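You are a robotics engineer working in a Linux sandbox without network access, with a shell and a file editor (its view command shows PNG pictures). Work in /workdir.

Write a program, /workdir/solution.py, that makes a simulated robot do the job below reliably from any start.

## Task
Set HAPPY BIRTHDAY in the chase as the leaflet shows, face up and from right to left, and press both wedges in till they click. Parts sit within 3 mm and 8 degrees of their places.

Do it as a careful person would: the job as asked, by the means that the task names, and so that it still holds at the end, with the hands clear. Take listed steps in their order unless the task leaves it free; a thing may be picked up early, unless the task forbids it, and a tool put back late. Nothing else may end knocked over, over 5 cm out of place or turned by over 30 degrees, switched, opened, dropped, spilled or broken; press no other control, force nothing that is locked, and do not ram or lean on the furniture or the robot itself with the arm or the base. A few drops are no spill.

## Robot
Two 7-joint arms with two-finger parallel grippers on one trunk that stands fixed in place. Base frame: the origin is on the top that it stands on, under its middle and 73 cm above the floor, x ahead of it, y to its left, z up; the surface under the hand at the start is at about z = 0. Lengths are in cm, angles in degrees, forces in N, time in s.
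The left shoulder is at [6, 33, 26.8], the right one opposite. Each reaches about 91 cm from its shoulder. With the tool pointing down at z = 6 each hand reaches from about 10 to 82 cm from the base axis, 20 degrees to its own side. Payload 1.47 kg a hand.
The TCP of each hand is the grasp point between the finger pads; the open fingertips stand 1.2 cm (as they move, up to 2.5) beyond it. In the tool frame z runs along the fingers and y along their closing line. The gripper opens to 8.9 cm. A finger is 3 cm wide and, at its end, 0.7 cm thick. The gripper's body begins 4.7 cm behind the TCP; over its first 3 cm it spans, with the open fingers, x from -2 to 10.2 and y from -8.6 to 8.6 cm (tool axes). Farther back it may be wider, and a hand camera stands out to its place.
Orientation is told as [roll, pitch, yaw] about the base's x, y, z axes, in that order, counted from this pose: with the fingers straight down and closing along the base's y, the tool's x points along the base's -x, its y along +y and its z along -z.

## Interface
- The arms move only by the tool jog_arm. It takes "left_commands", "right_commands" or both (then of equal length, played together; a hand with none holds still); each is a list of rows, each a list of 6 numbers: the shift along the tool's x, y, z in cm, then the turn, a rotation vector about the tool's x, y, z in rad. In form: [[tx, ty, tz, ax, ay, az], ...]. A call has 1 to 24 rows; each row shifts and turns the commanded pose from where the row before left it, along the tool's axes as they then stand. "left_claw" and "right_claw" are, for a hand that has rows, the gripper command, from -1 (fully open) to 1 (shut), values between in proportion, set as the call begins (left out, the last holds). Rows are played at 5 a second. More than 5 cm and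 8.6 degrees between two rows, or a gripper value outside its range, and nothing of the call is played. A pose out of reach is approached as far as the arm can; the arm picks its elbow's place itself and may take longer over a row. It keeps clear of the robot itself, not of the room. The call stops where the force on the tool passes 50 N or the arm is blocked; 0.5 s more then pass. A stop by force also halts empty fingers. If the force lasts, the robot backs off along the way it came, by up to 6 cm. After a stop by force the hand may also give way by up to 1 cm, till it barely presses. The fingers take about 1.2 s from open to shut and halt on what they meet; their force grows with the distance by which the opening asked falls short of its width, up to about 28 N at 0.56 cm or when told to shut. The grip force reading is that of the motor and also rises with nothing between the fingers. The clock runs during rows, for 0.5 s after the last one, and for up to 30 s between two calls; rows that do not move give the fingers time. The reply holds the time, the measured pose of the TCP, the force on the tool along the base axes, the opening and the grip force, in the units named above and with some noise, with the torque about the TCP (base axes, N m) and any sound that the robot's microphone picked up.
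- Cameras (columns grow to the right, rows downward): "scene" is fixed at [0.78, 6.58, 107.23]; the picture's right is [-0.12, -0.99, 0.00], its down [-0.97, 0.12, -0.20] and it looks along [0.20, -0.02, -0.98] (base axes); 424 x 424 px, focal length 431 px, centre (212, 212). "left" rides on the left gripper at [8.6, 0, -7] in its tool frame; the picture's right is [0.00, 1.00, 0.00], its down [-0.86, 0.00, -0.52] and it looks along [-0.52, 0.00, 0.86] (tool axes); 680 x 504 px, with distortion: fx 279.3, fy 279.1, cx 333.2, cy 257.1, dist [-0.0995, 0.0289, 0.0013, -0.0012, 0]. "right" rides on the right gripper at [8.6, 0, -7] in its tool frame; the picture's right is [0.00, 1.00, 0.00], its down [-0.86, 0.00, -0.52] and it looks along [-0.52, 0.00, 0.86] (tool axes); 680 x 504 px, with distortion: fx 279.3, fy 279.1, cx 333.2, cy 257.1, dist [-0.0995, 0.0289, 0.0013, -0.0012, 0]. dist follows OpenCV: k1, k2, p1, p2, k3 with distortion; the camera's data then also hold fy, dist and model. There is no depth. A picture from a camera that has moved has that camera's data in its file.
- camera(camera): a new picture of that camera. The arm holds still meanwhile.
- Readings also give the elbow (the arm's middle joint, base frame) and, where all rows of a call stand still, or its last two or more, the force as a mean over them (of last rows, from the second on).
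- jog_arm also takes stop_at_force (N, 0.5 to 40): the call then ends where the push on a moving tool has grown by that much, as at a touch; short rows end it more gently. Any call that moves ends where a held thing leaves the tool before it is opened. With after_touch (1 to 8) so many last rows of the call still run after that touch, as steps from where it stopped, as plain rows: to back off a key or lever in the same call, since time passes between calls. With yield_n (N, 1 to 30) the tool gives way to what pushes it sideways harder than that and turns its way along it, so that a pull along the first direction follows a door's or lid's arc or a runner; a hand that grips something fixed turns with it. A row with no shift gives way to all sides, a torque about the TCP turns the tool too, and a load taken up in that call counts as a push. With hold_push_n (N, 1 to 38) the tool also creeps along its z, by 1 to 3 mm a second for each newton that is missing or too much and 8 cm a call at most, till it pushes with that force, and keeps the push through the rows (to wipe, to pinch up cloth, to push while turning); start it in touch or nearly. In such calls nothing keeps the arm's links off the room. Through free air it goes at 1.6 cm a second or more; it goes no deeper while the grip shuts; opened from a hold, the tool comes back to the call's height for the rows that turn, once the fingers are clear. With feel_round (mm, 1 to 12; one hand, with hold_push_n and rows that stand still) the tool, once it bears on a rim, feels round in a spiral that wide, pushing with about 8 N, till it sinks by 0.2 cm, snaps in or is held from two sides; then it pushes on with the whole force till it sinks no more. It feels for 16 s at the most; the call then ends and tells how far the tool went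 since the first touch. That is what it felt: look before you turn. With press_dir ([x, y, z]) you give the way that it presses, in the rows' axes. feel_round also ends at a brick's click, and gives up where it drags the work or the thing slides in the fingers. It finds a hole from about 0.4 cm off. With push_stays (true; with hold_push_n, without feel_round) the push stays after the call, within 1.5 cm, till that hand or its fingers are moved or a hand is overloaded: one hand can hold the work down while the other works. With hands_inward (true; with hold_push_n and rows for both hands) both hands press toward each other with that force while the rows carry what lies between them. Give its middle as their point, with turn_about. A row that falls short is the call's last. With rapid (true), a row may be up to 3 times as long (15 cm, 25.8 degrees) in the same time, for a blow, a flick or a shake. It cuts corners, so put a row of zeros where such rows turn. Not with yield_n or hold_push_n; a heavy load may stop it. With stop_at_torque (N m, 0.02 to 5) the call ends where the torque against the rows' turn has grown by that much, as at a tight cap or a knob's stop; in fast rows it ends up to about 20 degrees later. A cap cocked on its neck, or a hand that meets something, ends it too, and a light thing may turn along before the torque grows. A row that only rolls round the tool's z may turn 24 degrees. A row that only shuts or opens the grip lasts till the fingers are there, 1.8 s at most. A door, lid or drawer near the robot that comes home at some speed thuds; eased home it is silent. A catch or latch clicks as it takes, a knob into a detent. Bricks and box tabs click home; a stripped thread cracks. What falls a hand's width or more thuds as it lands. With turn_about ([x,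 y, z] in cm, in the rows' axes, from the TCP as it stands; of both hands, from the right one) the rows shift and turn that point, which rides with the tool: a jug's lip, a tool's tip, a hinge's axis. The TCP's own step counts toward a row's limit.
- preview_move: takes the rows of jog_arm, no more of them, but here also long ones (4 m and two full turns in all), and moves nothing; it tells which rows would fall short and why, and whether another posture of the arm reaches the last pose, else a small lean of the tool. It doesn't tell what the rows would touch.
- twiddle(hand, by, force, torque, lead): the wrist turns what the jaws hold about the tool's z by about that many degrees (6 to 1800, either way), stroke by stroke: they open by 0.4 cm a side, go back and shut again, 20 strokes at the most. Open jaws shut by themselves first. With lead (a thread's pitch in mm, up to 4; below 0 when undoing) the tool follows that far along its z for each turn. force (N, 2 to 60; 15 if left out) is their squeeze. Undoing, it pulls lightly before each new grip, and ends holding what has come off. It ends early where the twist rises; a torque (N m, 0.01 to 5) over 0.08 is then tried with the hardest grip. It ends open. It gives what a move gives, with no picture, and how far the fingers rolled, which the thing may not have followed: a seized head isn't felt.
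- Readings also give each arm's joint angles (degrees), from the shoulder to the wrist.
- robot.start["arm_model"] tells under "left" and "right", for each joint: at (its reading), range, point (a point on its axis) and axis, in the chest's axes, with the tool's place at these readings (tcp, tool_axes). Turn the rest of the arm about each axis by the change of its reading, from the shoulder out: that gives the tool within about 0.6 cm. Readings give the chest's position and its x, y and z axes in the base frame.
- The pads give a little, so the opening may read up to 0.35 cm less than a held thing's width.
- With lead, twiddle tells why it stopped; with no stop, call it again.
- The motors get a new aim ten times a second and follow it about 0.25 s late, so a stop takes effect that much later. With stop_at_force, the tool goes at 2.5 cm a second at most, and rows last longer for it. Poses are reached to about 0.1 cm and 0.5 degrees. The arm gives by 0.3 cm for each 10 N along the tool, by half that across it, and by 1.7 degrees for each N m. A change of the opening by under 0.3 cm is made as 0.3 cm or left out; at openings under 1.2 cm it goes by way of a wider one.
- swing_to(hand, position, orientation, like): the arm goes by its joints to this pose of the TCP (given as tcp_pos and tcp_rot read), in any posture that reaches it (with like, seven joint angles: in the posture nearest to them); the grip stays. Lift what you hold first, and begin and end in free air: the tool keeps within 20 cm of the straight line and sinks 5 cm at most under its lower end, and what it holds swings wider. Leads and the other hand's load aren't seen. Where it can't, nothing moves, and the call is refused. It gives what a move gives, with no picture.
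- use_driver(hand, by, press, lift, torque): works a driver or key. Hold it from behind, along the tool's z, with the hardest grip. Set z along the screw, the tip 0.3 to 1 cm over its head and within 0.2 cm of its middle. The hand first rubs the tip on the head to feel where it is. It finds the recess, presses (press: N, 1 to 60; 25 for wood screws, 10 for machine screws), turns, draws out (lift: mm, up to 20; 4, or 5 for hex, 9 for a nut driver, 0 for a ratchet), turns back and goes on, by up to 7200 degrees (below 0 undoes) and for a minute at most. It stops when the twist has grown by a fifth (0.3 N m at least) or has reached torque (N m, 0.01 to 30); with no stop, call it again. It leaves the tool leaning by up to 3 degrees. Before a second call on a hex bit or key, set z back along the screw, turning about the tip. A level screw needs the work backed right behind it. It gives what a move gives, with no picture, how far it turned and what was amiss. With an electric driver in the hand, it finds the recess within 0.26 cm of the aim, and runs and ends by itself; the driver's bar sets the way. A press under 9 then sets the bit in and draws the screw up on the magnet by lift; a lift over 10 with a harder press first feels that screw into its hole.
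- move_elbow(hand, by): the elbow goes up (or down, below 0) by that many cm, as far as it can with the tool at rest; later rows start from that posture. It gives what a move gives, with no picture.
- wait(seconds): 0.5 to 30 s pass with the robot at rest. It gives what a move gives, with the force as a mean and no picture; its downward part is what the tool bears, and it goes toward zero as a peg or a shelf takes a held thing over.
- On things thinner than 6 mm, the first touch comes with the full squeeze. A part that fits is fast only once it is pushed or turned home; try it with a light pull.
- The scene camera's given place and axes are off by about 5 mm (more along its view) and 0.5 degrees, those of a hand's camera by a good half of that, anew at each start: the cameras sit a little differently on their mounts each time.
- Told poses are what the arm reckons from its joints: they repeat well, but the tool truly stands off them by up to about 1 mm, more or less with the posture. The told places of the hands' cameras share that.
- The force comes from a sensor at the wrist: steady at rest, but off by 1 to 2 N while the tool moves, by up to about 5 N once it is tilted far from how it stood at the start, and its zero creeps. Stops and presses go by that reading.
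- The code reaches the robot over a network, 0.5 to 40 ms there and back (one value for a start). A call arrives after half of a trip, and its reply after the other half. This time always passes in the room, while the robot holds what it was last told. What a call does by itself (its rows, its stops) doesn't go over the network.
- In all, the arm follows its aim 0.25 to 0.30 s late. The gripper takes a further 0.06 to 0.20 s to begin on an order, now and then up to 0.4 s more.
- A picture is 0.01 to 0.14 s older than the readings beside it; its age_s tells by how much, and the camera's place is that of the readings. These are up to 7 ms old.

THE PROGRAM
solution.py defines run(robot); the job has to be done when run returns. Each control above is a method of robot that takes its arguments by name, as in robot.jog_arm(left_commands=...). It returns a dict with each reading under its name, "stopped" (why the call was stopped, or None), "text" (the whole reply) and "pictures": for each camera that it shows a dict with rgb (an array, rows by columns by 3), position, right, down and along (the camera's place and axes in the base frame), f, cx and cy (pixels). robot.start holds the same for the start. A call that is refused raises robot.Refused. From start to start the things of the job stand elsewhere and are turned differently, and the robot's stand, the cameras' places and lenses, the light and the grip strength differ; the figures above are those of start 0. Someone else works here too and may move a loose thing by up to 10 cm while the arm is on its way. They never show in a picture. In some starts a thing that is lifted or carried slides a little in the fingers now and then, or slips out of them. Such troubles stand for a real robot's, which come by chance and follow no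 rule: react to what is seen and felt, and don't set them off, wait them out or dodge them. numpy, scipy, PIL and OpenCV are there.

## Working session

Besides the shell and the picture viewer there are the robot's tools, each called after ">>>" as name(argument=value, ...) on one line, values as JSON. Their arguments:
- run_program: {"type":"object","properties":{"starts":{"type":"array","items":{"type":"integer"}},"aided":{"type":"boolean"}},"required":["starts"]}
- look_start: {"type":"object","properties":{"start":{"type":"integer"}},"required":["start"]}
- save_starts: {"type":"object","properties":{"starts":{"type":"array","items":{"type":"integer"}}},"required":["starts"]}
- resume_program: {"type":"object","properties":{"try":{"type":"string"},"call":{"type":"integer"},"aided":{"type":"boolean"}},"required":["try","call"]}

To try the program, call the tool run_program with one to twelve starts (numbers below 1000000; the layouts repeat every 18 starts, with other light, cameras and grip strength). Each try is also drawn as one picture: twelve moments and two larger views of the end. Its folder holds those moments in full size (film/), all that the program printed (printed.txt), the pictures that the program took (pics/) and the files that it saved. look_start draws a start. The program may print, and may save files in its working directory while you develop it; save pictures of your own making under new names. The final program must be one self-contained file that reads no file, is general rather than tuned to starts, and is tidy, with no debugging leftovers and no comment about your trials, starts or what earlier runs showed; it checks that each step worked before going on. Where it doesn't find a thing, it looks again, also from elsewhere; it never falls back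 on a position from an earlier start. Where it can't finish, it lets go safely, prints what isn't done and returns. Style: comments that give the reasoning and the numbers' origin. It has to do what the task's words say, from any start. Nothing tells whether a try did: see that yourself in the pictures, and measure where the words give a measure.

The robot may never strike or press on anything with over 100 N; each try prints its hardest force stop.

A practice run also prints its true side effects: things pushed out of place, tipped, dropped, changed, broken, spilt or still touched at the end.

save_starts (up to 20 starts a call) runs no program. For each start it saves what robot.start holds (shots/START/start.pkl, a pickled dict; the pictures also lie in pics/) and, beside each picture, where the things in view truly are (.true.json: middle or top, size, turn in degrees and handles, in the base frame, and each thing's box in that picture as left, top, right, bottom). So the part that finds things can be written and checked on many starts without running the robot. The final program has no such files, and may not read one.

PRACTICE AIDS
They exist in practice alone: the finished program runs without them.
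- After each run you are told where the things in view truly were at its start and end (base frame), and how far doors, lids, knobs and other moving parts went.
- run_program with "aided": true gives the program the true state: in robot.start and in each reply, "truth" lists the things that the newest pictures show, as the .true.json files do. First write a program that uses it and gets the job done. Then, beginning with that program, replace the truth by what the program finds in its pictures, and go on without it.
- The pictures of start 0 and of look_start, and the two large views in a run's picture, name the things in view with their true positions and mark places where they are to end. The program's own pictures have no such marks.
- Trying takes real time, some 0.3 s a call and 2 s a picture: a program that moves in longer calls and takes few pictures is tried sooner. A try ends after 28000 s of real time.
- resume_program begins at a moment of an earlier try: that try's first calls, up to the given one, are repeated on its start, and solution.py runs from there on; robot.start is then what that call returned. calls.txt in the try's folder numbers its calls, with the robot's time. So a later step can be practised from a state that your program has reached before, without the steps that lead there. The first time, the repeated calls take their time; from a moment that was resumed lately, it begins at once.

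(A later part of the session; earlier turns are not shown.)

```bash
cd /workdir && cat parts/80_job.py
```

```text
# ---------------------------------------------------------------- handling one part

class Carry:
    """Takes a part and puts it down or sets it in the chase, as a Move says."""

    def __init__(self, world, thing, move):
        self.world, self.thing, self.move = world, thing, move
        self.hand, self.grasp = move.hand, move.grasp

    def go_above(self, pose, q):
        tool = pose @ self.grasp.tool
        try:
            self.hand.travel(q, lifted(tool, HOVER))
        except Trouble as trouble:
            if not isinstance(trouble, Dropped):
                self.world.barred.append((self.hand, tool))
            raise

    def pick(self):
        """Takes the part. Gives False, with the hand clear, where the plan no longer fits."""
        world, hand, grasp, thing, move = self.world, self.hand, self.grasp, self.thing, self.move
        thing.pose = move.start
        self.go_above(move.start, move.q_start)
        hand.grip(grasp.opening)
        # Somebody may have moved it, or put something in the way, since it was last seen.
        world.look_about(hand.look(), thing.centre)
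        off = move.start.offset_to(thing.pose)
        log("pick", thing.kind, hand.name, thing in world.loose, round(thing.score, 2), off, thing.centre, move.final, round(move.cost, 1))
        if thing not in world.loose or np.linalg.norm(off[:3]) > 1.0 or np.linalg.norm(off[3:]) > 8:
            return False
        tool = thing.pose @ grasp.tool
        fingers, rest = hand.room_for([tool], move.q_start[None], [grasp.opening], world.obstacles(but=thing))
        if fingers[0] < 0.03 or rest[0] < -0.3:
            return False
        if not hand.can_follow(lifted(tool, 2.2), tool):
            world.barred.append((hand, tool))
            return False
        hand.arrive(lifted(tool, 2.6), step=1.5)
        blocked = hand.move(tool, step=0.4, stop_at_force=5)
        if not blocked:
            hand.grip(0)
        log("  gripped", blocked, hand.gap, grasp.width)
        # A raised sign adds 0.15 cm to a block, and a wrong guess of its side at least 0.3.
        # Where it is only taken elsewhere, to be looked at again, that doesn't matter.
        if blocked or abs(hand.gap - grasp.width - 0.05) > (0.17 if move.final else 0.5):
            self.let_go()
            world.barred.append((hand, tool))
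            world.look_again(thing)
            return False
        if move.final and not thing.gauged:
            thing.gauged = True
            if hand.gap + world.give > (WIDTH["star"] + ROW_DEPTH) / 2:
                thing.pose = thing.pose @ flat_pose(0, 0, 0, 90)
                self.let_go()
                return False
        if thing.kind == "bar":
            world.give = grasp.width - hand.gap
        world.loose.remove(thing)
        # The pads centre and square it; between them it stays as the hand came to stand.
        hand.held = thing.moved(tool.nudged(tool.offset_to(hand.pose) * (1, 0, 1, 0, 1, 0)).inverse())
        hand.arrive(lifted(tool, HOVER), step=1.5)
        return True

    def let_go(self, spare=1.3):
        hand = self.hand
        hand.held = None
        hand.grip(min(hand.gap + spare, self.grasp.opening))
        hand.move(lifted(hand.aim, HOVER), step=1.5)

    def see_held(self, view):
        """Where the part sits between the pads. How far it is from the camera can't be told."""
        held, tool = self.hand.held, view.tool
        gripped, closing = tool @ held.pose, tool.R[:, 1]
        self.sight = unit(np.cross(closing, np.cross(tool(held.centre) - view.camera.p, closing)))
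        axes = np.c_[np.cross(closing, self.sight), closing, self.sight]

        def fitted(guess, slide, tilt, reach):
            if held.kind == "bar":          # it is long enough for its size to show how far it is
                return fit_bar(guess, [view], (0.2, 0.05, slide, 0.1, tilt, 0.3), ())
            return fit(held.shape, guess, [view], (slide, 0.05, 0.01, 0.1, tilt, 0.1), reach=reach, axes=axes)

        pose, support = fitted(gripped, 0.15, 0.5, 3)
        first, middle = support, tool(held.centre)
        sink, tilts = -unit(EZ - closing * closing[2]), (0, -4, 4) if held.kind == "bar" else (0, -10, 10)
        for slide, tilt in itertools.product((0, 0.4, 0.8, -0.3), tilts):
            about = spin(tilt * closing)
            guess = Pose(middle + about @ (gripped.p - middle) + slide * sink, about @ gripped.R)
            other, more = fitted(guess, 0.3, 4, 4)
            # A freer fit always gains a little, so it has to gain more than that.
            if more > max(support, first + 0.12):
                pose, support = other, more
        log("  held", round(first, 2), round(support, 2), gripped.offset_to(pose))
        held.pose = tool.inverse() @ pose
        view.paint(view.open, held.moved(tool).box.corners(0.3), 0)
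        return support

    def put_down(self, goal, q):
        """Lowers the part till it touches the mat."""
        world, hand = self.world, self.hand
        self.go_above(goal, q)
        view = hand.look()
        self.see_held(view)
        world.look_about(view, goal.p)
        if min((thing.box.distance(goal(self.thing.shape.points)).min() for thing in world.loose), default=9) < 1:
            raise Trouble("something has been put where the part was to go")
        tool = goal @ hand.held.pose.inverse()
        if np.linalg.norm(rotvec(tool.R.T @ hand.aim.R)) > 12:
            tool = goal @ self.grasp.tool
        # It stops short of the mat where the part has slid up, by no more than the fingertips' room.
        spare = tool(finger_points(hand.gap)[:, :3])[:, 2].min() - MAT_TOP - 0.05
        hand.move(lifted(tool, -np.clip(spare, 0, 0.3)), step=0.4, stop_at_force=4)
        thing = hand.held.moved(hand.pose)
        log("  put", goal.offset_to(thing.pose))
        # The thinnest part is 1.3 cm thick, and none slides that far in the fingers unseen.
        if thing.centre[2] > goal(thing.shape.corners)[:, 2].mean() + 1.0:
            world.taken.append(thing.centre * (1, 1, 0) + 2 * EZ)
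            world.doubts.append(world.taken[-1])
            hand.move(lifted(tool, HOVER + 1))
            raise Trouble("something lies where the part was to go")
        self.let_go()
        thing.pose = Pose(thing.pose.p + EZ * (goal.p[2] - thing.pose.p[2]), goal.R)
        world.add(thing)

    def put_away(self):
        """Puts the part on any free place as it now sits in the fingers, or else back where it was."""
        self.grasp = copy.copy(self.grasp)
        self.grasp.tool = self.hand.held.pose.inverse()
        place = Planner(self.world, self.hand.held).resting_place(self.hand, self.grasp)
        self.put_down(*place or (self.move.start, self.move.q_start))

    def set_down_here(self):
        """The last resort: straight down until the part rests on something."""
        self.hand.move(self.hand.pose.shifted(-self.hand.pose.p[2] * EZ), step=0.4, stop_at_force=4)
        self.let_go()

    # ---- in the chase

    def at(self, x, y, z):
        """The tool's pose with the part so far from its place, along the chase's axes."""
        return self.home.shifted(self.world.chase.R @ (x, y, z))

    def where(self, pose=None):
        return ((pose or self.hand.pose).p - self.home.p) @ self.world.chase.R

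    def feel(self, step, force, x=None, y=None, z=None):
        """Moves along the chase's axes until it gets there or the part touches something."""
        goal = [now if wish is None else wish for now, wish in zip(self.where(self.hand.aim), (x, y, z))]
        stopped = self.hand.move(self.at(*goal), step=step, stop_at_force=force)
        log("    feel", np.array(goal), stopped, self.where(), "F", self.hand.force @ self.world.chase.R)
        return stopped

    def sight_in(self, place):
        """One picture shows both the part and the chase, so that the camera's errors cancel."""
        world, hand = self.world, self.hand
        view = hand.look()
        support = self.see_held(view)
        if not world.see_chase(view):
            raise ChaseMoved("the chase is not where it was")
        self.home = world.chase @ place.pose @ hand.held.pose.inverse()
        if support < 0.4 or np.linalg.norm(rotvec(self.home.R.T @ hand.aim.R)) > 15:
            raise Trouble(f"the {place.kind} has turned in the fingers")

    def set_in(self, place):
        self.go_above(self.move.goal, self.move.q_goal)
        self.sight_in(place)
        if place.kind == "bar":
            self.lay_bar(place)
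        else:
            self.lower_into_row(place)
        # The fingers open only a little, for the other row stands 1.6 cm away.
        self.let_go(0.55)

    def lay_bar(self, place):
        """Its notches leave 0.05 cm all round, less than the arm's aim, so it is felt in."""
        hand = self.hand
        for attempt in range(5):
            hand.arrive(self.at(0, 0, RIM + 0.8))
            self.feel(0.15, 4, z=0)
            # With one end still on the rim its middle would stand 0.45 cm high.
            if self.where()[2] > 0.2:
                hand.move(hand.aim, hold_push_n=6, feel_round=2 + attempt % 3)
                log("    felt", self.where())
            if self.where()[2] < 0.2:
                return
            # It may have turned between the pads meanwhile.
            hand.move(lifted(hand.pose, 1.8), step=1.0)
            self.sight_in(place)
        raise Trouble("the bar does not go into its notches")

    def find_rim(self, x, y, lowest):
        """Sets the part on the rim, which tells how far from the camera it sits in the fingers."""
        self.hand.arrive(self.at(x, y, TYPE_HIGH + 0.7), step=1.5)
        touched = self.feel(0.25, 4, z=lowest)
        low = self.where()[2] - RIM
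        # The neighbour's top is 1.25 cm above the rim, more than a part slides.
        if touched and -0.45 < low < 0.85:
            # Most of the doubt lies along the line of sight, unless that is nearly level.
            way = self.sight * self.sight[2] + 0.2 * EZ
            shift = way * low / way[2]
            self.hand.held.pose = self.hand.held.pose.shifted(-shift @ self.hand.pose.R)
            self.home = self.home.shifted(shift)
            return True
        return False

    def lowest(self):
        """The part's height where the fingertips are 0.1 cm above the bar."""
        tips = self.world.chase.local(self.home(finger_points(self.hand.gap)[:, :3]))
        return max(0.05, BAR_HIGH + 0.1 - tips[tips[:, 0] > -9.4, 2].min(initial=9))

    def lower_into_row(self, place):
        """The bar stands 0.5 cm above the rim, so a part can find its channel by touching it."""
        hand, out, wedge = self.hand, np.sign(place.pose.p[1]), place.kind == "wedge"
        # The last block of a row has 1.5 cm to spare, and comes down in the middle of that.
        down = -0.4 if wedge else -0.7
        left = min(down, self.world.slack.get(out, 0.0) - 0.4)
        for _ in range(4):
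            if not self.find_rim(left, 0.35 * out, self.lowest()):
                left -= 0.5 * (self.where()[2] > BAR_HIGH)
                hand.move(lifted(hand.aim, 1.0))
                continue
            hand.arrive(self.at(left, 0.35 * out, RIM + 0.2))
            self.feel(0.06, 3.5, y=-0.5 * out)
            # The channel is 0.1 cm wider than the part, and this centres it.
            y = self.where()[1] + 0.05 * out
            # Its slot is 0.14 cm wider than a wedge, which finds it by touching the last block.
            # Still above the rim, any part can push a row together that stands in its way.
            if wedge or left < down:
                self.feel(0.08, 4, x=0.3 if wedge else down, y=y)
            lowest = self.lowest()
            self.feel(0.15, 6, x=self.where(hand.aim)[0] - 0.07 * wedge, y=y, z=lowest)
            if self.where()[2] < (RIM - 0.15 if wedge else min(lowest + 0.2, RIM - 0.15)):
                break
            hand.move(lifted(hand.aim, 1.0))
        else:
            raise Trouble(f"the {place.kind} does not go into its row")
        # Sliding to the right also closes any gap further along the row.
        for _ in range(2):
            if not wedge and self.where()[0] < -0.15:
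                self.feel(0.08, 4, x=0.3)
        # Let go under pressure, a row may spring apart and a wedge topple.
        hand.move(self.at(*self.where() - (0.06, 0, 0)))


# ---------------------------------------------------------------- the job

ASTRIDE = 5.5       # an opening that spans the head of a wedge that leans by 35 degrees


class Job:
    def __init__(self, robot):
        self.world = World(robot)
        self.parts = places()
        self.carry = None
        self.chores = []        # what has to be seen to before the work goes on
        self.clicked = []       # the wedges that have been heard to click

    def listed(self):
        return collections.Counter(place.kind for place in self.parts)

    def found(self):
        return collections.Counter(thing.kind for thing in self.world.loose + self.world.set)

    def plan(self, place):
        """The next carry toward filling a place, as (thing, move), or None after a look round."""
        world, goal = self.world, self.world.chase @ place.pose
        if not self.listed() - self.found():
            # With every part accounted for, a bare outline can't be one.
            world.loose = [thing for thing in world.loose if thing.kind not in PLAIN or world.on_chase(thing)]
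        for thing in world.loose:
            if thing.kind != "bar" and world.on_chase(thing):
                move = Planner(world, thing).aside() or Planner(world, thing).aside(tipped=True)
                return (thing, move) if move else self.make_room(thing)
        things = [thing for thing in world.loose if thing.kind == place.kind]
        if not things:
            return self.search(place.kind)
        planners = [Planner(world, thing, goal) for thing in things]
        choices = [(planner.thing, planner.straight()) for planner in planners]
        choices = [choice for choice in choices if choice[1]]
        if choices:
            thing, move = min(choices, key=lambda choice: choice[1].cost - choice[0].gauged)
        else:
            thing, move = next(((p.thing, move) for p in planners if (move := p.roundabout())), (things[0], None))
        if not thing.examined and thing.kind != "bar" and (thing.kind == "wedge" or world.on_edge(thing)):
            world.examine(thing.centre, bearing(thing.pose.R[:, 1]))
            return None
        return (thing, move) if move else self.make_room(thing)

    def make_room(self, thing):
        """For a part that can't be taken: a closer look, or its nearest neighbour is moved away."""
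        world = self.world
        log("make room", thing.kind, thing.centre, world.doubts)
        if world.doubts:
            return world.settle_doubts()
        near = [other for other in world.loose if other is not thing and other.box.distance(thing.centre) < 7]
        for other in sorted(near, key=lambda other: other.box.distance(thing.centre)):
            move = Planner(world, other).aside()
            if move:
                return other, move
        # A bare outline may be no block at all; if it is one, the fingers will feel it.
        world.loose = [other for other in world.loose if not (other in near and other.kind in PLAIN)]
        world.barred.clear()
        world.look_again(thing)
        raise Trouble(f"neither hand can take the {thing.kind}")

    def search(self, kind):
        """A missing block may be one whose sign was misread or hidden; else the table is searched anew."""
        world = self.world
        log("looking for", kind, [t.kind for t in world.loose], world.doubts)
        if world.doubts:
            return world.settle_doubts()
        surplus = self.found() - self.listed()
        suspects = sorted((thing for thing in world.loose if thing.kind in surplus), key=lambda thing: thing.score)
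        for thing in suspects:
            if not thing.examined:
                return world.examine(thing.centre)
        for thing in suspects:
            if thing.kind in PLAIN and kind in SIGNS:
                # If no sign shows from any side, it lies on it.
                move = Planner(world, thing).aside(tipped=True) or Planner(world, thing).aside()
                if move:
                    thing.examined = False
                    return thing, move
        world.zeal += 1
        if world.zeal > 5:
            raise Missing(f"the {kind} is nowhere to be found")
        if world.zeal == 2:
            return world.search_chase(kind, world.chase.p)
        return world.survey(world.overview())

    def step(self, place):
        """One look or one carry toward filling a place."""
        world, chosen = self.world, self.plan(place)
        if chosen:
            carry = self.carry = Carry(world, *chosen)
            if not carry.pick():
                return
            if not carry.move.final:
                carry.put_down(carry.move.goal, carry.move.q_goal)
                return
            clicks = world.clicks
            carry.set_in(place)
            if not world.see_set(place, carry.hand.look()):
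                self.chores.append(functools.partial(world.search_chase, place.kind, world.chase(place.pose.p)))
            elif world.clicks > clicks and place.kind == "wedge":
                self.clicked.append(place)

    def hover_over(self, wedge):
        """Brings a hand above a wedge. Gives it, and its pose with the shut fingertips on the head."""
        world = self.world
        head = (world.chase @ wedge.pose)((0, 0, wedge.shape.high[2]))
        # Shut along the row, the fingertips have about the shape of the wedge's head.
        tools = [Pose(head + fingertip(0) * EZ, tool_axes(bearing(world.chase.R[:, 0]) + yaw)) for yaw in (90, -90)]
        choices = []
        for hand in world.hands:
            above, cost = reach(hand, tools, [ASTRIDE] * len(tools), world.obstacles(), snug=True)
            choices += [(price + abs(q - hand.joints).max() / 200, hand, q, tool) for price, q, tool in zip(cost, above, tools)]
        price, hand, q, tool = min(choices, key=lambda choice: choice[0])
        if not np.isfinite(price):
            raise Trouble("neither hand can reach the wedge")
        hand.grip(0)
        hand.travel(q, lifted(tool, HOVER))
        before = world.chase
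        if not world.see_chase(hand.look()):
            raise ChaseMoved("the chase is not where it was")
        return hand, world.chase @ before.inverse() @ tool

    def press(self, wedge):
        """Stands a wedge upright and presses it home with the shut fingertips."""
        world = self.world
        hand, tool = self.hover_over(wedge)
        clicks = world.clicks
        # On its narrow tip it easily leans over against the rim. The fingers come down astride of
        # it, to 0.25 cm above the signs, and close to 0.4 cm more than its thickness.
        hand.arrive(lifted(tool, 2.0), gap=ASTRIDE)
        if not hand.move(lifted(tool, -0.8), step=0.4, stop_at_force=4):
            hand.grip(1.8)
        hand.arrive(lifted(tool, 1.6), step=1.0)
        hand.grip(0)
        hand.move(lifted(tool, -0.3), step=0.25, stop_at_force=3)
        log("  wedge top", hand.pose.p - tool.p)
        # On its catch it stands 0.1 cm high, and with its tip on the rim 0.9.
        seated = -0.15 < hand.pose.p[2] - tool.p[2] < 0.7
        # It clicks only under a straight push, so the tool gives way to any force from the side.
        for push in (10, 18, 26, 32, 38, 38):
            if seated and world.clicks == clicks:
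                hand.move(hand.aim, rests=6, hold_push_n=push, yield_n=2)
                seated = np.linalg.norm(hand.pose.p - tool.p) < 0.8
                log("  press", push, hand.pose.p - tool.p, hand.force, world.readings.get("heard"))
        hand.aim = hand.pose
        hand.move(lifted(tool, HOVER))
        if world.clicks > clicks:
            self.clicked.append(wedge)
        elif not seated:
            world.set.remove(wedge)
            world.search_chase("wedge", world.chase(wedge.pose.p))
        else:
            raise Trouble("the wedge has not clicked")

    def done(self, place):
        return place in (self.clicked if place.kind == "wedge" else self.world.set)

    def persist(self, goal_reached, action, tries):
        """Repeats an action, and between tries sees to whatever went wrong. Tells whether it worked."""
        world = self.world
        for _ in range(tries):
            try:
                if self.carry and self.carry.hand.held:
                    self.carry.put_away()
                elif self.chores:
                    self.chores[0]()
                    del self.chores[0]
                elif goal_reached():
                    return True
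                else:
                    action()
            except Missing:
                raise
            except Exception as trouble:
                # The remedy is always the same: put down what is held, and plan anew.
                print(f"Trying again: {trouble}")
                log("TROUBLE", trouble if isinstance(trouble, Trouble) else traceback.format_exc())
                if isinstance(trouble, Dropped):
                    log("DROPPED", trouble.thing.centre, world.chase.local(trouble.thing.centre))
                    self.chores.append(functools.partial(world.look_for_dropped, trouble.thing))
                elif isinstance(trouble, ChaseMoved):
                    self.chores.append(world.follow_chase)
        return False

    def fill(self, place):
        def action():
            (self.press if place in self.world.set else self.step)(place)
        self.world.zeal = 0
        return self.persist(lambda: self.done(place), action, 30)

    def check(self, parts):
        """A last look from above; what isn't seen in its place counts as not done."""
        world = self.world
        for tilt in (10, 30):
            view = parts and world.look_at(world.chase.p, directions(range(0, 360, 60), (tilt,)), (24, 30), size=11)
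            if view and world.see_chase(view):
                offsets = [world.offset_of(part, view) for part in parts]
                parts = [part for part, off in zip(parts, offsets) if off is None or abs(off) > 0.3]
        return parts

    def work(self):
        world, parts = self.world, self.parts
        try:
            if self.persist(lambda: world.surveys > 0, world.get_bearings, 4):
                log([(t.kind, round(float(t.score), 2)) for t in self.world.loose], self.world.doubts)
                # The leaflet's order is kept, so the work ends at a part that can't be set.
                all(self.fill(place) for place in parts)
        except Missing as reason:
            print(f"Giving up: {reason}")
        self.chores.clear()
        if not self.persist(lambda: True, None, 4):
            self.carry.set_down_here()
        unseen = self.check([place for place in parts if self.done(place)])
        self.persist(lambda: all(hand.parked for hand in world.hands), world.overview, 5)
        missing = [place.kind for place in parts if place in unseen or not self.done(place)]
        print(f"Not done: {', '.join(missing)}." if missing else "HAPPY BIRTHDAY is set and both wedges have clicked.")


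def run(robot):
    Job(robot).work()
```

```bash
cd /workdir && cat parts/60_world.py
```

```text
# ---------------------------------------------------------------- what is known of the table

def convincing(thing):
    """Signs that are read rightly score 0.65 to 0.9 and chance fits up to 0.6. The bar scores
    0.6 to 0.85, and what has only its outline to go by 0.4 to 0.7."""
    return thing.score > (0.62 if thing.kind in SIGNS else 0.55 if thing.kind == "bar" else 0.36)


def directions(azimuths, tilts):
    return [turn(EZ, azimuth) @ turn(EY, tilt) @ EZ for azimuth in azimuths for tilt in tilts]


class World:
    def __init__(self, robot):
        self.robot, self.readings = robot, robot.start
        self.hands = [Hand(self, "left"), Hand(self, "right")]
        self.hands[0].other, self.hands[1].other = self.hands[::-1]
        self.mat = self.chase = None
        self.loose = []         # Things that lie about
        self.set = []           # Things in the chase, posed in its frame
        self.doubts = []        # points where something lies that wasn't made out
        self.cleared = []       # doubts that have been looked into since the last survey
        self.taken = []         # points where something was in the way of putting a part down
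        self.barred = []        # (hand, tool pose) that was tried in vain
        self.slack = {}         # how far left of its place each row's last block stands
        self.give = 0.0         # how much less than a part's width the opening reads
        self.surveys = 0
        self.zeal = 0           # how often the table has been searched for the present part
        self.clicks = 0         # how many the microphone has picked up

    def chase_boxes(self):
        if self.chase is None:
            return []
        return SHAPES["chase"].boxes(self.chase) + [part.moved(self.chase).box for part in self.set]

    def obstacles(self, but=None):
        loose = [thing.box for thing in self.loose if thing is not but]
        doubts = [Box(Pose(point), (1.4, 1.4, 1.4)) for point in self.doubts]
        return MAST + furniture(self.mat) + self.chase_boxes() + loose + doubts

    def screens(self, but=None):
        """What can hide a loose part from the cameras."""
        return furniture(self.mat)[1:] + MAST + self.chase_boxes() + [t.box for t in self.loose if t is not but]

    # ---- looking

    def look_at(self, target, ways, distances, hands=None, size=2.5):
        """A picture of the target from one of the directions and distances, the first ones preferred."""
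        wishes = [(target + distance * way, i / len(ways) + j / 2)
                  for i, way in enumerate(ways) for j, distance in enumerate(distances)]
        wishes = [wish for wish in wishes
                  if not any(box.hides(target, wish[0]) for box in furniture(self.mat) + MAST)]
        poses, costs = [], []
        for yaw, lean in itertools.product(range(0, 360, 30), (-25, -10, 10, 30, 50)):
            R = tool_axes(yaw, lean)
            for eye, cost in wishes:
                x, y, z = (target - eye) @ R @ CAMERA.R
                # The picture spans 1.2 to each side and 0.9 up; from 0.1 down the fingers are in it.
                if abs(x) + size < 0.9 * z and -0.8 * z < y - size and y + size < 0.2 * z:
                    poses.append(Pose(eye - R @ CAMERA.p, R))
                    costs.append(cost + np.hypot(x, y) / z)
        order = np.argsort(costs)[:240]
        poses, costs, boxes = [poses[i] for i in order], np.array(costs)[order], self.obstacles()
        choices = []
        for hand in hands or self.hands:
            def judge(some, q):
                room = hand.room_for([poses[i] for i in some], q, [hand.gap] * len(q), boxes)
                # No picture is worth reaching in beside the mast or folding the arm right up.
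                easy = (abs(q[:, [0, 4]]).max(1) < 85) & (q[:, 3] < 170) & [poses[i].p[0] > 9 for i in some]
                return np.where(easy & (np.min(room, 0) > 2), 0, np.inf)
            q, cost = hand.postures(poses, (0, 35, -35), judge)
            cost += costs + abs(q - hand.joints).max(1) / 250 + 0.5 * (not hand.other.parked)
            choices += [(cost[i], hand, q[i], poses[i]) for i in np.argsort(cost)[:2] if np.isfinite(cost[i])]
        for _, hand, q, pose in sorted(choices, key=lambda choice: choice[0]):
            try:
                hand.travel(q, pose)
                return hand.look()
            except Trouble as trouble:
                log("no look:", trouble, q)
                continue
        return None

    def overview(self):
        for hand in self.hands:
            hand.park()
        return [hand.look() for hand in self.hands]

    def get_bearings(self):
        """Finds the mat and the chase, calibrates both cameras on the chase, and lists the parts."""
        views = [View(self.robot.start["pictures"][hand.name], hand.gap, hand.mount) for hand in self.hands]
        anywhere = Pose((35, 0, 0)), 35, range(-30, 31, 2)          # all that the arms can reach
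        self.mat = find_mat(views, *anywhere)
        views = self.overview()
        self.mat = find_mat(views, *anywhere)
        for hand, view in zip(self.hands, views):
            rgb, seen = view.sample(self.mat(plane_grid(np.arange(-14, 15), np.arange(-35, 36), MAT_TOP)))
            hand.gain[0] = np.exp(np.median(greenness(rgb[seen])) - MAT_GREEN)
            view.rgb *= hand.gain
        self.seek_chase(views)
        for hand in self.hands:
            hand.grip(0)                                            # shut fingers hide the least
            views += self.calibrate(hand)
        self.mat = find_mat(views, self.mat, 2, np.arange(-2, 2.1, 0.4))
        self.survey(views)

    def seek_chase(self, views):
        pose, score = find_chase(views, self.mat.shifted((MAT_TOP + FLOOR) * EZ), 45, range(0, 360, 5))
        if score < 0.45:
            raise Trouble("the chase is nowhere to be seen")
        self.chase = find_chase(views, pose, 1, np.arange(-4, 4.1))[0]

    def calibrate(self, hand):
        views = []
        for first in (0, 45):
            for azimuth in range(first, 360, 90):
                ways = directions([azimuth + by for by in (0, 20, -20)], (28, 15))
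                views.append(self.look_at(self.chase.p, ways, (21, 26), [hand], size=7))
            views = [view for view in views if view]
            chase = calibrate(views, self.chase, hand.mount)
            if chase:
                self.chase = chase
                return views
            self.seek_chase(self.overview())
        raise Trouble(f"the {hand.name} camera could not be calibrated")

    def survey(self, views):
        """Pictures of the whole mat and of the table between it and the robot, each time from other places."""
        shift = min(self.surveys, 1) * turn(EZ, 150 * self.surveys) @ (7, 0, 0)
        self.surveys += 1
        targets = [self.mat((5, y, 2)) + shift for y in (-27, 27)] + [(14, y, 2) + shift for y in (-42, -17, 17, 42)]
        views = list(views)
        for target in sorted(targets, key=lambda target: target[1]):
            views.append(self.look_at(target, directions((0, 60, -60), (5, 20, 35)), (27, 33), size=8))
        views = [view for view in views if view]
        x, y = self.mat.p[:2]
        # Things are moved by 10 cm at most, so they stay about that near to the mat. The longer
        # one is searched for, the further back and the fainter the spots that are looked into.
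        zeal, self.cleared = min(self.zeal, 2), []
        area = (0, x + MAT_HALF[0] + 3 + 3 * zeal, y - MAT_HALF[1] - 16, y + MAT_HALF[1] + 16)
        self.update(views, area, 0.28 * 0.75 ** zeal)
        self.settle_doubts()

    def views_of(self, views, corners, but=None):
        """Those of the views that show these points freely, the sharpest first."""
        screens, middle = self.screens(but), corners.mean(0)
        views = [view for view in views if view.shows(corners).mean() > 0.7
                 and not any(box.hides(middle, view.camera.p) and box.distance(middle) > 0 for box in screens)]
        return sorted(views, key=lambda view: np.linalg.norm(view.camera.p - middle) ** 2 / view.camera.p[2])

    def update(self, views, area, faint=0.28):
        """Takes what lies in an area (x0, x1, y0, y1) anew from the pictures."""
        def inside(point):
            return area[0] < point[0] < area[1] and area[2] < point[1] < area[3]

        points = []
        for thing in list(self.loose):
            seeing = self.views_of(views, thing.box.corners(), thing)
            if seeing and inside(thing.centre) and not self.confirm(thing, seeing[:2]):
                self.loose.remove(thing)
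                points.append(thing.centre)
        self.doubts = [point for point in self.doubts
                       if not (inside(point) and self.views_of(views, point + box_corners(-np.ones(3), np.ones(3))))]
        if not any(thing.kind == "bar" for thing in self.loose + self.set) and not any(h.held for h in self.hands):
            bar = find_bar(views, self.mat.shifted(MAT_TOP * EZ), 45, range(0, 180, 4), self.mat, self.screens())
            if convincing(bar):
                self.loose.append(bar)
        for point in points:
            self.recognise(views, point)
        known = [box.corners(0.5) for box in furniture(self.mat)[1:] + MAST + self.chase_boxes()]
        known += [thing.box.corners(0.6) for thing in self.loose] + [column(0, 0, 7, 5, 9)]
        known += [column(*hand.chain.shoulder[:2], 7.3, 6, 27) for hand in self.hands]
        for strength, point in find_spots(views, self.mat, area, known):
            point = point + EZ * (ground(self.mat, point) + 1.1 - point[2])
            if strength > 0.7 * faint and all(thing.box.distance(point) > 0.8 for thing in self.loose):
                # The hand's shadow would raise the same doubt each time it looks from the same place.
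                new = all(np.linalg.norm(point - old) > 1.2 for old in self.cleared)
                if not self.recognise(views, point) and strength > faint and new:
                    self.doubts.append(point)

    def confirm(self, thing, views):
        """Whether a thing is still there and is what it was taken for. Brings its pose up to date."""
        screens = self.screens(thing)
        if thing.kind == "bar":
            level = flat_pose(*thing.pose.p, bearing(thing.pose.R[:, 0]))
            again = find_bar(views, level, 1, range(-3, 4), self.mat, screens)
            pose, there = again.pose, convincing(again)
        else:
            pose, support = (fit(thing.shape, thing.pose, views, FREE / 10, screens, reach=2) if self.on_chase(thing)
                             else settled(thing.kind, thing.pose, views, self.mat, screens))
            # Where nothing lies, the mat's lines and the wood's grain bear out 0.2 to 0.38 of the edges.
            there = support > 0.38
        face = thing.pose(thing.shape.corners * (1, 1, 0) + BODY * EZ)
        if (thing.kind in PLAIN or thing.upright) and views[0].shows(face).all() and not self.on_chase(thing):
            read = read_upright(views, thing.centre, self.mat, screens)
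            own = judged(thing.kind, thing.pose, views, self.mat, screens).score if thing.upright else 0.7
            if convincing(read) and read.kind == thing.kind and (read.upright or read.score > own):
                pose, there, thing.score = read.pose, True, max(thing.score, read.score)
            elif convincing(read) and read.upright and read.score > own and thing.box.distance(read.centre) < 0:
                there = False
            elif thing.upright and facing(pose, views[0]) > 0.7 and own < 0.55:
                there = False                                   # its sign would show from here
        if not there or np.linalg.norm(pose.p - thing.pose.p) > 1.2:
            return False
        # A symmetric part keeps the way round that it was first given.
        thing.pose = max((pose @ same for same in Thing(thing.kind, pose).symmetries),
                         key=lambda pose: np.trace(pose.R.T @ thing.pose.R))
        return True

    def recognise(self, views, point):
        """Adds the upright block or the wedge that lies about a point, if there is one."""
        views = self.views_of(views, point + box_corners((-1.5, -1.5, -1), (1.5, 1.5, 1)))[:2]
        if not views:
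            return None
        block = read_upright(views, point, self.mat, self.screens())
        if convincing(block) and block.upright:
            return self.add(block)
        wedge = read_wedge(views, point, self.mat, self.screens())
        return self.add(wedge) if convincing(wedge) else None

    def add(self, thing):
        """Two things can't share a place; the better seen one is kept."""
        rivals = [other for other in self.loose if other.box.distance(thing.centre) < 0.4]
        if any(rival.score > thing.score for rival in rivals):
            return None
        self.loose = [other for other in self.loose if other not in rivals] + [thing]
        self.doubts = [point for point in self.doubts if thing.box.distance(point) > 1.2]
        return thing

    def look_round(self, point, first, tilts, distances, size=2.5):
        views = [self.look_at(point, directions([first + azimuth + by for by in (0, 20, -20)], tilts), distances, size=size)
                 for azimuth in range(0, 360, 90)]
        return [view for view in views if view]

    def look_closely(self, point):
        return self.look_at(point, directions(range(0, 360, 60), (12, 25)), (17, 22))

    def examine(self, point, first=0.0):
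        """Looks at a place from all sides, for a part that doesn't lie flat and face up."""
        views = self.look_round(point, first, (55, 42, 28), (17, 22))
        views = [*filter(None, [self.look_closely(point)]), *views]
        former = [thing for thing in self.loose if np.linalg.norm((thing.centre - point)[:2]) < 1.2]
        self.loose = [thing for thing in self.loose if thing not in former]
        self.doubts = [other for other in self.doubts if np.linalg.norm(other - point) > 1.2]
        if not views:
            return
        screens = self.screens()
        wedge = read_wedge(views, point, self.mat, screens)
        plain = find_outline(views, point, list(PLAIN), self.mat, screens)
        blocks = [read_sides(views, plain.box, self.mat, screens), read_upright(views, point, self.mat, screens)]
        blocks += [judged(thing.kind, thing.pose, views, self.mat, screens) for thing in former if thing.kind in SIGNS]
        block = max(blocks, key=lambda thing: thing.score)
        log("examined", point, len(views), [(t.kind, round(float(t.score), 2)) for t in (*blocks, wedge, plain)])
        # A bare outline is borne out by 0.5 to 0.7 on a block, but by up to 0.47 on a mere clutter
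        # of edges. It is taken on less only after a long search.
        likely = (block, wedge, plain) if plain.score > 0.48 or self.zeal > 2 else (block, wedge)
        thing = next(filter(convincing, likely), None)
        if thing:
            thing.examined = True
            self.add(thing)

    def look_about(self, view, point, half=7.0):
        self.update([view], (point[0] - half, point[0] + half, point[1] - half, point[1] + half))

    def settle_doubts(self):
        """A close look from above at each doubtful place, and one from all sides if that won't do."""
        for thing in list(self.loose):
            # From afar, the side of a block that has fallen over can pass for a faint sign.
            if thing in self.loose and thing.upright and thing.score < 0.7 and (view := self.look_closely(thing.centre)):
                self.look_about(view, thing.centre, 4.0)
        for point in list(self.doubts):
            if any(point is other for other in self.doubts) and (view := self.look_closely(point)):
                self.look_about(view, point, 4.0)
            if all(np.linalg.norm(point - other) > 1.2 for other in self.doubts):
                self.cleared.append(point)
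        for point in list(self.doubts):
            if any(point is other for other in self.doubts):
                self.examine(point)
                self.cleared.append(point)

    def on_edge(self, thing):
        """Whether it lies so near the mat's edge that it may lean on it."""
        return -0.4 < (abs(self.mat.local(thing.centre)[:2]) - MAT_HALF).max() < 2.0

    def on_chase(self, thing):
        return Thing("chase", self.chase).box.distance(thing.centre * (1, 1, 0) + 2 * EZ) < 0.3

    def look_down(self, point, size=9.0):
        return self.look_at(point, directions(range(0, 360, 60), (10, 25)), (26, 32), size=size)

    def look_for_dropped(self, thing):
        """Searches below the place where a part was last held, and the chase if that is near."""
        point, before, self.cleared = thing.centre * (1, 1, 0) + 2 * EZ, len(self.loose), []
        view = self.look_down(point)
        if view:
            self.look_about(view, point, 14)
        if len(self.loose) <= before and Thing("chase", self.chase).box.distance(point) < 12:
            self.search_chase(thing.kind, point)

    def search_chase(self, kind, near):
        """Looks the chase over from all sides for a part that is not in its place."""
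        point = self.chase(np.clip(self.chase.local(near), (-7, -2, 2), (7, 2, 2)))
        views = self.look_round(point, bearing(self.chase.R[:, 0]) + 45, (42, 28), (20, 25), 5)
        views += filter(None, [self.look_at(point, directions(range(0, 360, 60), (5, 15)), (20, 25), size=7)])
        self.loose = [thing for thing in self.loose if not self.on_chase(thing)]
        if kind == "bar":
            return self.update(views, (0, 0, 0, 0))
        if kind in SIGNS:
            kind = min(PLAIN, key=lambda plain: abs(PLAIN[plain] - WIDTH[kind]))
        known = [part.moved(self.chase) for part in self.set] + self.loose
        thing = find_astray(views, kind, self.chase, self.mat, known)
        log("  astray", thing and (round(thing.score, 2), self.chase.local(thing.centre), rotvec(self.chase.R.T @ thing.pose.R)))
        if thing and convincing(thing):
            self.add(thing)

    def look_again(self, thing):
        if self.on_chase(thing):
            self.search_chase(thing.kind, thing.centre)
        elif thing.kind == "bar":
            self.loose.remove(thing)
            self.update(self.look_round(thing.centre, 45, (35, 20), (26, 32), 9), (0, 0, 0, 0))
        else:
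            self.examine(thing.centre)

    def see_chase(self, view):
        """Brings the chase's pose up to date; tells whether it is about where it was."""
        screens = [part.moved(self.chase).box for part in self.set]
        # The two arms' reckonings differ by up to 0.3 cm, which is more than one fit can bridge.
        starts = [self.chase @ Pose(shift) for shift in plane_grid(*[np.array([-0.3, 0, 0.3])] * 2).reshape(-1, 3)]
        pose, support = max((fit(SHAPES["chase"], start, [view], (0.3, 0.3, 0.02, 0.05, 0.05, 0.5), screens, reach=4)
                             for start in starts), key=lambda one: one[1])
        log("  chase", round(support, 2), self.chase.offset_to(pose))
        # Where it is, 0.6 to 0.85 of its edges are borne out.
        if support > 0.45:
            self.chase = flat_pose(*pose.p[:2], MAT_TOP + FLOOR, bearing(pose.R[:, 0]))
        return support > 0.45

    def follow_chase(self):
        """Finds the chase anew, for it may have been moved with all that is in it."""
        self.seek_chase(self.overview())
        view = self.look_down(self.chase.p)
        if view:
            self.chase = find_chase([view], self.chase, 1, np.arange(-3, 3.1, 0.5))[0]
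        if not (view and self.see_chase(view)):
            raise Trouble("the chase can't be made out")

    def offset_of(self, part, view):
        """How far along its row a set part is seen from its place; None if it doesn't stand there."""
        home = self.chase @ part.pose
        screens = SHAPES["chase"].boxes(self.chase) + [other.moved(self.chase).box for other in self.set if other is not part]
        found = []
        # A part that is let go can spring back along its row, and even take its neighbours along.
        for x in np.arange(0, -3.3, -0.4):
            pose, support = fit(part.shape, home @ Pose((x, 0, 0)), [view], (0.3, 0.1, 0.02, 0.5, 0.5, 2), screens, axes=home.R)
            off, sign = home.offset_to(pose), likeness(part.kind, pose, [view]) if part.kind in SIGNS else 1.0
            # Parts that stand well have a support of 0.55 and more, and their signs a likeness of 0.75.
            if support > 0.4 and sign > 0.55 and abs(off[1]) < 0.3 and abs(off[5]) < 7:
                found.append((support + sign - 0.1 * abs(off[0]), off[0]))
            if part.kind not in SIGNS and x < -0.5:     # the bar and the wedges have no such room
                break
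        log("  sits", part.kind, np.round(max(found, default=0), 2))
        return max(found)[1] if found else None

    def see_set(self, part, view):
        """Whether the part that was just let go stands in its row; a second look is from above."""
        self.set.append(part)
        self.see_chase(view)
        off = self.offset_of(part, view)
        if off is None and (view := self.look_down(self.chase(part.pose.p), 5)):
            off = self.offset_of(part, view)
        if off is None:
            self.set.remove(part)
        elif part.kind in SIGNS:
            self.slack[np.sign(part.pose.p[1])] = min(0.0, off)
        return off is not None
```

```bash
cd /workdir && cat parts/70_plan.py && cat dev/debug.py
```

```text
# ---------------------------------------------------------------- choosing how to take a part

HOVER = 5.0         # the hand travels and looks this far above a grasp


class Grasp:
    """The tool's pose in a part's frame, from its closing line, its way in and its fingertips' middle."""

    def __init__(self, closing, approach, tip, width, cost=0.0, spare=1.3):
        self.tool = Pose(tip - approach * fingertip(width), np.c_[np.cross(closing, approach), closing, approach])
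        self.width, self.opening, self.cost = width, round(width + spare, 2), cost


@functools.cache
def setting_grasps(kind):
    """Grasps that leave the fingers clear when the part stands in its place.

    They close across the row, so the pads square the part to its channel, which is only
    0.1 cm wider than a block.
    """
    if kind == "bar":
        options = [(-EZ, (x, 0, 0.35), abs(x) / 3) for x in (0, 2.5, -2.5, 5, -5)]
    elif kind == "wedge":
        # It lies flat and has to stand, so the hand leans one way to take it and the other to
        # set it. One corner of the fingertips clears the mat by 0.2 cm, and their edge the bar's
        # end, 1.5 cm outside the wedge's middle.
        options = []
        for lean in (32, 40, 50):
            c, s = np.cos(np.radians(lean)), np.sin(np.radians(lean))
            corner = np.array([0.5, 0, BAR_HIGH + 0.1 + 2.0 * s / c])
            options.append((np.array([s, 0, -c]), corner - 1.5 * np.array([c, 0, s]), (lean - 32) / 10))
    else:
        # The fingertips end just above the bar. They are wider than a block, and must not
        # stand out on its right, where it goes against its neighbour.
        options = [(-EZ, (WIDTH[kind] / 2 - 1.6, 0, 1.05), 0.0)]
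    width = 2 * SHAPES[kind].high[1]
    return [Grasp(side * EY, approach, np.array(tip), width, cost + tight, spare)
            for approach, tip, cost in options for side in (1, -1) for spare, tight in ((1.3, 0), (0.6, 1.5))]


@functools.cache
def shifting_grasps(kind, offsets=(0.0,)):
    """Grasps for taking a part elsewhere or tipping it over: across any axis, from any way, and
    off its middle by the offsets."""
    shape, grasps = SHAPES[kind], []
    middle, half = (shape.low + shape.high) / 2, (shape.high - shape.low) / 2
    for axis, angle in itertools.product(np.eye(3)[half < 3], (0, 20, 35, 45, 55, 70)):
        for quarter in range(0, 360, 90):
            approach = turn(axis, angle + quarter) @ np.roll(axis, 1)
            edge, below = np.cross(axis, approach), abs(approach) > 0.5
            # As deep as leaves the fingertips' corners 0.25 cm above any face that it may lie on.
            deepest = min(0.4, *((half - 0.25 - 1.55 * abs(edge))[below] / abs(approach[below])))
            # The shallowest grasp can still draw a block out from beside the bar.
            for (less, spare), offset in itertools.product(((0, 1.3), (0.5, 0.7), (1.0, 0.6)), offsets):
                if half @ abs(approach) + deepest - less > 0.45:
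                    tip = middle + (deepest - less) * approach + offset * edge
                    grasps += [Grasp(side * axis, approach, tip, 2 * half @ axis, 3 * less, spare) for side in (1, -1)]
    return grasps


def reach(hand, tools, gaps, boxes, snug=False):
    """Joint angles above each tool pose and the cost of working there, infinite where the hand
    can't. With snug, the fingers' room has been seen to by the choice of grasp."""
    tilt = np.degrees(np.arccos([np.clip(-tool.R[2, 2], -1, 1) for tool in tools]))
    some = [i for i, tool in enumerate(tools) if tilt[i] < 62 and abs(tool.R[2, 1]) < 0.6]
    above, cost = np.zeros((len(tools), 7)), np.full(len(tools), np.inf)
    if not some:
        return above, cost

    def judge(chosen, q):
        poses, wide = zip(*((tools[some[i]], gaps[some[i]]) for i in chosen))
        over = [lifted(pose, HOVER) for pose in poses]
        q_over, margin = hand.chain.inverse(over, seed=q)
        fingers, rest = np.minimum(hand.room_for(poses, q, wide, boxes), hand.room_for(over, q_over, wide, boxes))
        fingers = np.maximum(fingers, 1.0 if snug else -9)
        price = np.maximum(0, 1.5 - rest) + 2 * np.maximum(0, 0.5 - fingers)
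        return np.where((margin > 2) & (fingers > 0.12) & (rest > 0), price, np.inf)

    q, cost[some] = hand.postures([tools[i] for i in some], judge=judge)
    above[some] = hand.chain.inverse([lifted(tools[i], HOVER) for i in some], seed=q)[0]
    return above, cost + tilt / 60


@dataclasses.dataclass
class Move:
    """One carry of a part from start to goal, with the arm's postures above both."""
    cost: float
    hand: Hand
    grasp: Grasp
    start: Pose
    goal: Pose
    q_start: np.ndarray
    q_goal: np.ndarray
    final: bool


def tips_needed(kind, R):
    """How often a part that lies so must be tipped over before it can go into the chase."""
    if kind == "wedge":
        return int(abs(R[2, 0]) < 0.7)
    return 0 if R[2, 2] > 0.7 else 1 if R[2, 2] > -0.7 else 2


class Planner:
    """Finds the next carry of a part on its way to a goal, by way of free places on the mat."""

    def __init__(self, world, thing, goal=None):
        self.world, self.thing, self.goal = world, thing, goal
        self.boxes, self.memory = world.obstacles(but=thing), {}

    def reach(self, hand, pose, grasps, snug=False):
        key = (hand, pose.p.tobytes(), pose.R.tobytes(), id(grasps))
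        if key not in self.memory:
            tools = [pose @ grasp.tool for grasp in grasps]
            q, cost = reach(hand, tools, [grasp.opening for grasp in grasps], self.boxes, snug)
            for who, bad in self.world.barred:
                offs = np.array([bad.offset_to(tool) for tool in tools])
                cost[(who is hand) & (abs(offs[:, :3]).max(1) < 1) & (abs(offs[:, 3:]).max(1) < 7)] = np.inf
            self.memory[key] = q, cost
        return self.memory[key]

    def carries(self, start, goal, grasps, final=False):
        for hand in self.world.hands:
            q0, first = self.reach(hand, start, grasps)
            if np.isfinite(first).any():
                q1, last = self.reach(hand, goal, grasps, final)
                cost = first + last + [grasp.cost for grasp in grasps] + 0.3 * (not hand.other.parked)
                i = cost.argmin()
                if np.isfinite(cost[i]):
                    yield Move(cost[i], hand, grasps[i], start, goal, q0[i], q1[i], final)

    def direct(self, start):
        """The best carry straight into the chase. Of a symmetric part, any way round will do."""
        moves = [move for same in self.thing.symmetries
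                 for move in self.carries(start @ same, self.goal, setting_grasps(self.thing.kind), True)]
        return min(moves, key=lambda move: move.cost, default=None)

    def room(self, points):
        """The distance from all that stands on or beside the mat."""
        return np.min([box.distance(points) for box in self.boxes if box.corners()[:, 2].max() > MAT_TOP + 0.1], 0)

    def free_places(self):
        """Places on the mat well apart, roomy and near to where both arms work at ease."""
        mat = self.world.mat
        points = mat(plane_grid(np.arange(-12, 11, 1.5), np.arange(-33, 34, 1.5), MAT_TOP + 1)).reshape(-1, 3)
        room = np.min([self.room(points), *(np.linalg.norm(points - point, axis=1) - 2 for point in self.world.taken)], 0)
        needed = min(np.linalg.norm(self.thing.box.half[:2]), 2.0) + 1.5
        merit = np.where(room > needed, np.minimum(room, needed + 4) - np.linalg.norm(points - (36, 0, 2), axis=1) / 6, -np.inf)
        for _ in range(4):
            if np.isfinite(merit.max()):
                point = points[merit.argmax()]
                merit[np.linalg.norm(points - point, axis=1) < 12] = -np.inf
                yield point

    def stops(self, point, most_tips):
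        """Poses in which the part may be put down at a point."""
        shape = self.thing.shape
        for rest, yaw in itertools.product(RESTS, range(0, 360, 45)):
            R = turn(EZ, yaw) @ rest
            # A wedge on its tip or the bar on its end would topple.
            steady = self.thing.kind not in ("wedge", "bar") or abs(R[2, 0 if self.thing.kind == "wedge" else 2]) > 0.9
            if steady and tips_needed(self.thing.kind, R) <= most_tips:
                pose = Pose(point - R @ (shape.low + shape.high) / 2, R)
                pose = pose.shifted(EZ * (MAT_TOP - pose(shape.corners)[:, 2].min()))
                if self.thing.kind != "bar" or self.room(pose(shape.points)).min() > 1.5:
                    yield pose

    def within(self, start, carries, places):
        """The first of the best so many carries that lead from a pose to the goal."""
        if carries == 1:
            return self.direct(start)
        best = None
        for stop in (stop for point in places for stop in self.stops(point, carries - 2)):
            turned = np.degrees(np.arccos(np.clip(start.R[2] @ stop.R[2], -1, 1)))
            if turned < 115:
                move = min(self.carries(start, stop, shifting_grasps(self.thing.kind)), key=lambda m: m.cost, default=None)
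                after = move and (best is None or move.cost < best.cost) and self.within(stop, carries - 1, places)
                if after and (best is None or move.cost + after.cost < best.cost):
                    move.cost += after.cost
                    best = move
        return best

    def straight(self):
        pose = self.thing.pose
        # A block that leans is first set down flat, for the pads don't level it.
        level = abs(pose.R[2]).max() > 0.99 or self.thing.kind == "bar"
        if level and tips_needed(self.thing.kind, pose.R) == 0:
            return self.direct(pose)
        return None

    def roundabout(self):
        for carries in (2, 3, 4):
            for point in self.free_places():
                move = self.within(self.thing.pose, carries, [point])
                if move:
                    return move
        return None

    def resting_place(self, hand, grasp):
        """Where a part that is already held can be put down: its pose and the posture above it."""
        grasps, choices = [grasp], []
        for point in self.free_places():
            for stop in self.stops(point, 2):
                q, cost = self.reach(hand, stop, grasps)
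                choices.append((cost[0] + 3 * tips_needed(self.thing.kind, stop.R), stop, q[0]))
        cost, stop, q = min(choices, key=lambda choice: choice[0], default=(np.inf, None, None))
        return (stop, q) if np.isfinite(cost) else None

    def aside(self, tipped=False):
        """A carry to a free place, where the part can be seen and taken from all sides."""
        pose = self.thing.pose
        # Close beside another part, the fingers may have room only off its middle.
        for offsets, point in itertools.product(((0.0,), (-0.8, 0.8)), self.free_places()):
            moves = [move for stop in self.stops(point, 2) if (abs(pose.R[2] @ stop.R[2]) < 0.7) == tipped
                     for move in self.carries(pose, stop, shifting_grasps(self.thing.kind, offsets))]
            if moves:
                return min(moves, key=lambda move: move.cost)
        return None


def places():
    """The parts in the leaflet's order, posed in the chase's frame."""
    parts, wedges = [Thing("bar", Pose())], []
    for side, signs in ((1, ("star", *"HAPPY", "star")), (-1, "BIRTHDAY")):
        right, y = BED[0], side * (BED[1] + 0.8) / 2            # midway between the bar and the rim
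        for sign in signs:
            parts.append(Thing(sign, Pose((right - WIDTH[sign] / 2, y, 0))))
            right -= WIDTH[sign]
        wedges.append(Thing("wedge", Pose(((right - BED[0]) / 2, y, 0))))
    return parts + wedges
import pickle, traceback
np.set_printoptions(precision=2, suppress=True, linewidth=200)
_state = dict(world=None, pics=[], calls=0)
def log(*a):
    w = _state['world']
    print('[%d p%d %.0fs]' % (_state['calls'], len(_state['pics']), w.readings['time'] if w else 0), *a, file=_state['log'], flush=True)
_USUAL = {'time', 'stopped', 'text', 'pictures', 'truth', 'chest position', 'chest axes', 'stops so far', 'head pan, tilt'}
class _Robot:
    def __init__(s, r): s.r = r; s.start = r.start; s.Refused = r.Refused
    def __getattr__(s, k):
        f = getattr(s.r, k)
        def g(**kw):
            _state['calls'] += 1
            try: rep = f(**kw)
            except s.Refused as e: log('   ! refused', k, np.round(kw.get('position', 0)), np.round(kw.get('like', 0))); raise
            if k == 'camera':
                p = dict(rep['pictures'][kw['camera']]); p['rgb'] = cv2.imencode('.png', p['rgb'])[1]
                w = _state['world']; h = [h for h in w.hands if h.name == kw['camera']][0]
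                pk = lambda T: (T.p, T.R) if T is not None else None
                p.update(joints=[x.joints for x in w.hands], hand=h.name, gap=h.gap + 0.25*bool(h.held), mount=h.mount.copy(), gain=h.gain.copy(), truth=rep.get('truth'), chase=pk(w.chase), mat=pk(w.mat),
                         held=h.held and (h.held.kind, pk(h.held.pose)), set=[(t.kind, pk(t.pose)) for t in w.set], loose=[(t.kind, pk(t.pose)) for t in w.loose], doubts=list(w.doubts))
                _state['pics'].append(p)
            else:
                new = {x: rep[x] for x in rep if x not in _USUAL and not x.startswith(('left', 'right', 'stopped', 'the '))} if k != 'preview_move' else {}
                if k == 'swing_to' and abs(np.subtract(rep[kw['hand'] + '_joint angles'], kw['like'])).max() > 20: log('   ! other posture', np.round(kw['like']), np.round(rep[kw['hand'] + '_joint angles']))
                if new or (rep.get('stopped') and 'as much as was asked' not in rep['stopped']): log('   !', k, rep.get('stopped'), new)
            return rep
        return g
_init = World.__init__
def _world_init(self, robot):
    _state['world'] = self; _init(self, robot)
World.__init__ = _world_init
_run = run
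def run(robot):
    _state.update(pics=[], calls=0, log=open('log.txt','w'))
    try: _run(_Robot(robot))
    except Exception: log(traceback.format_exc()); print(traceback.format_exc()[-200:])
    log('end')
    pickle.dump(dict(pics=_state['pics']), open('pics.pkl', 'wb'))
```

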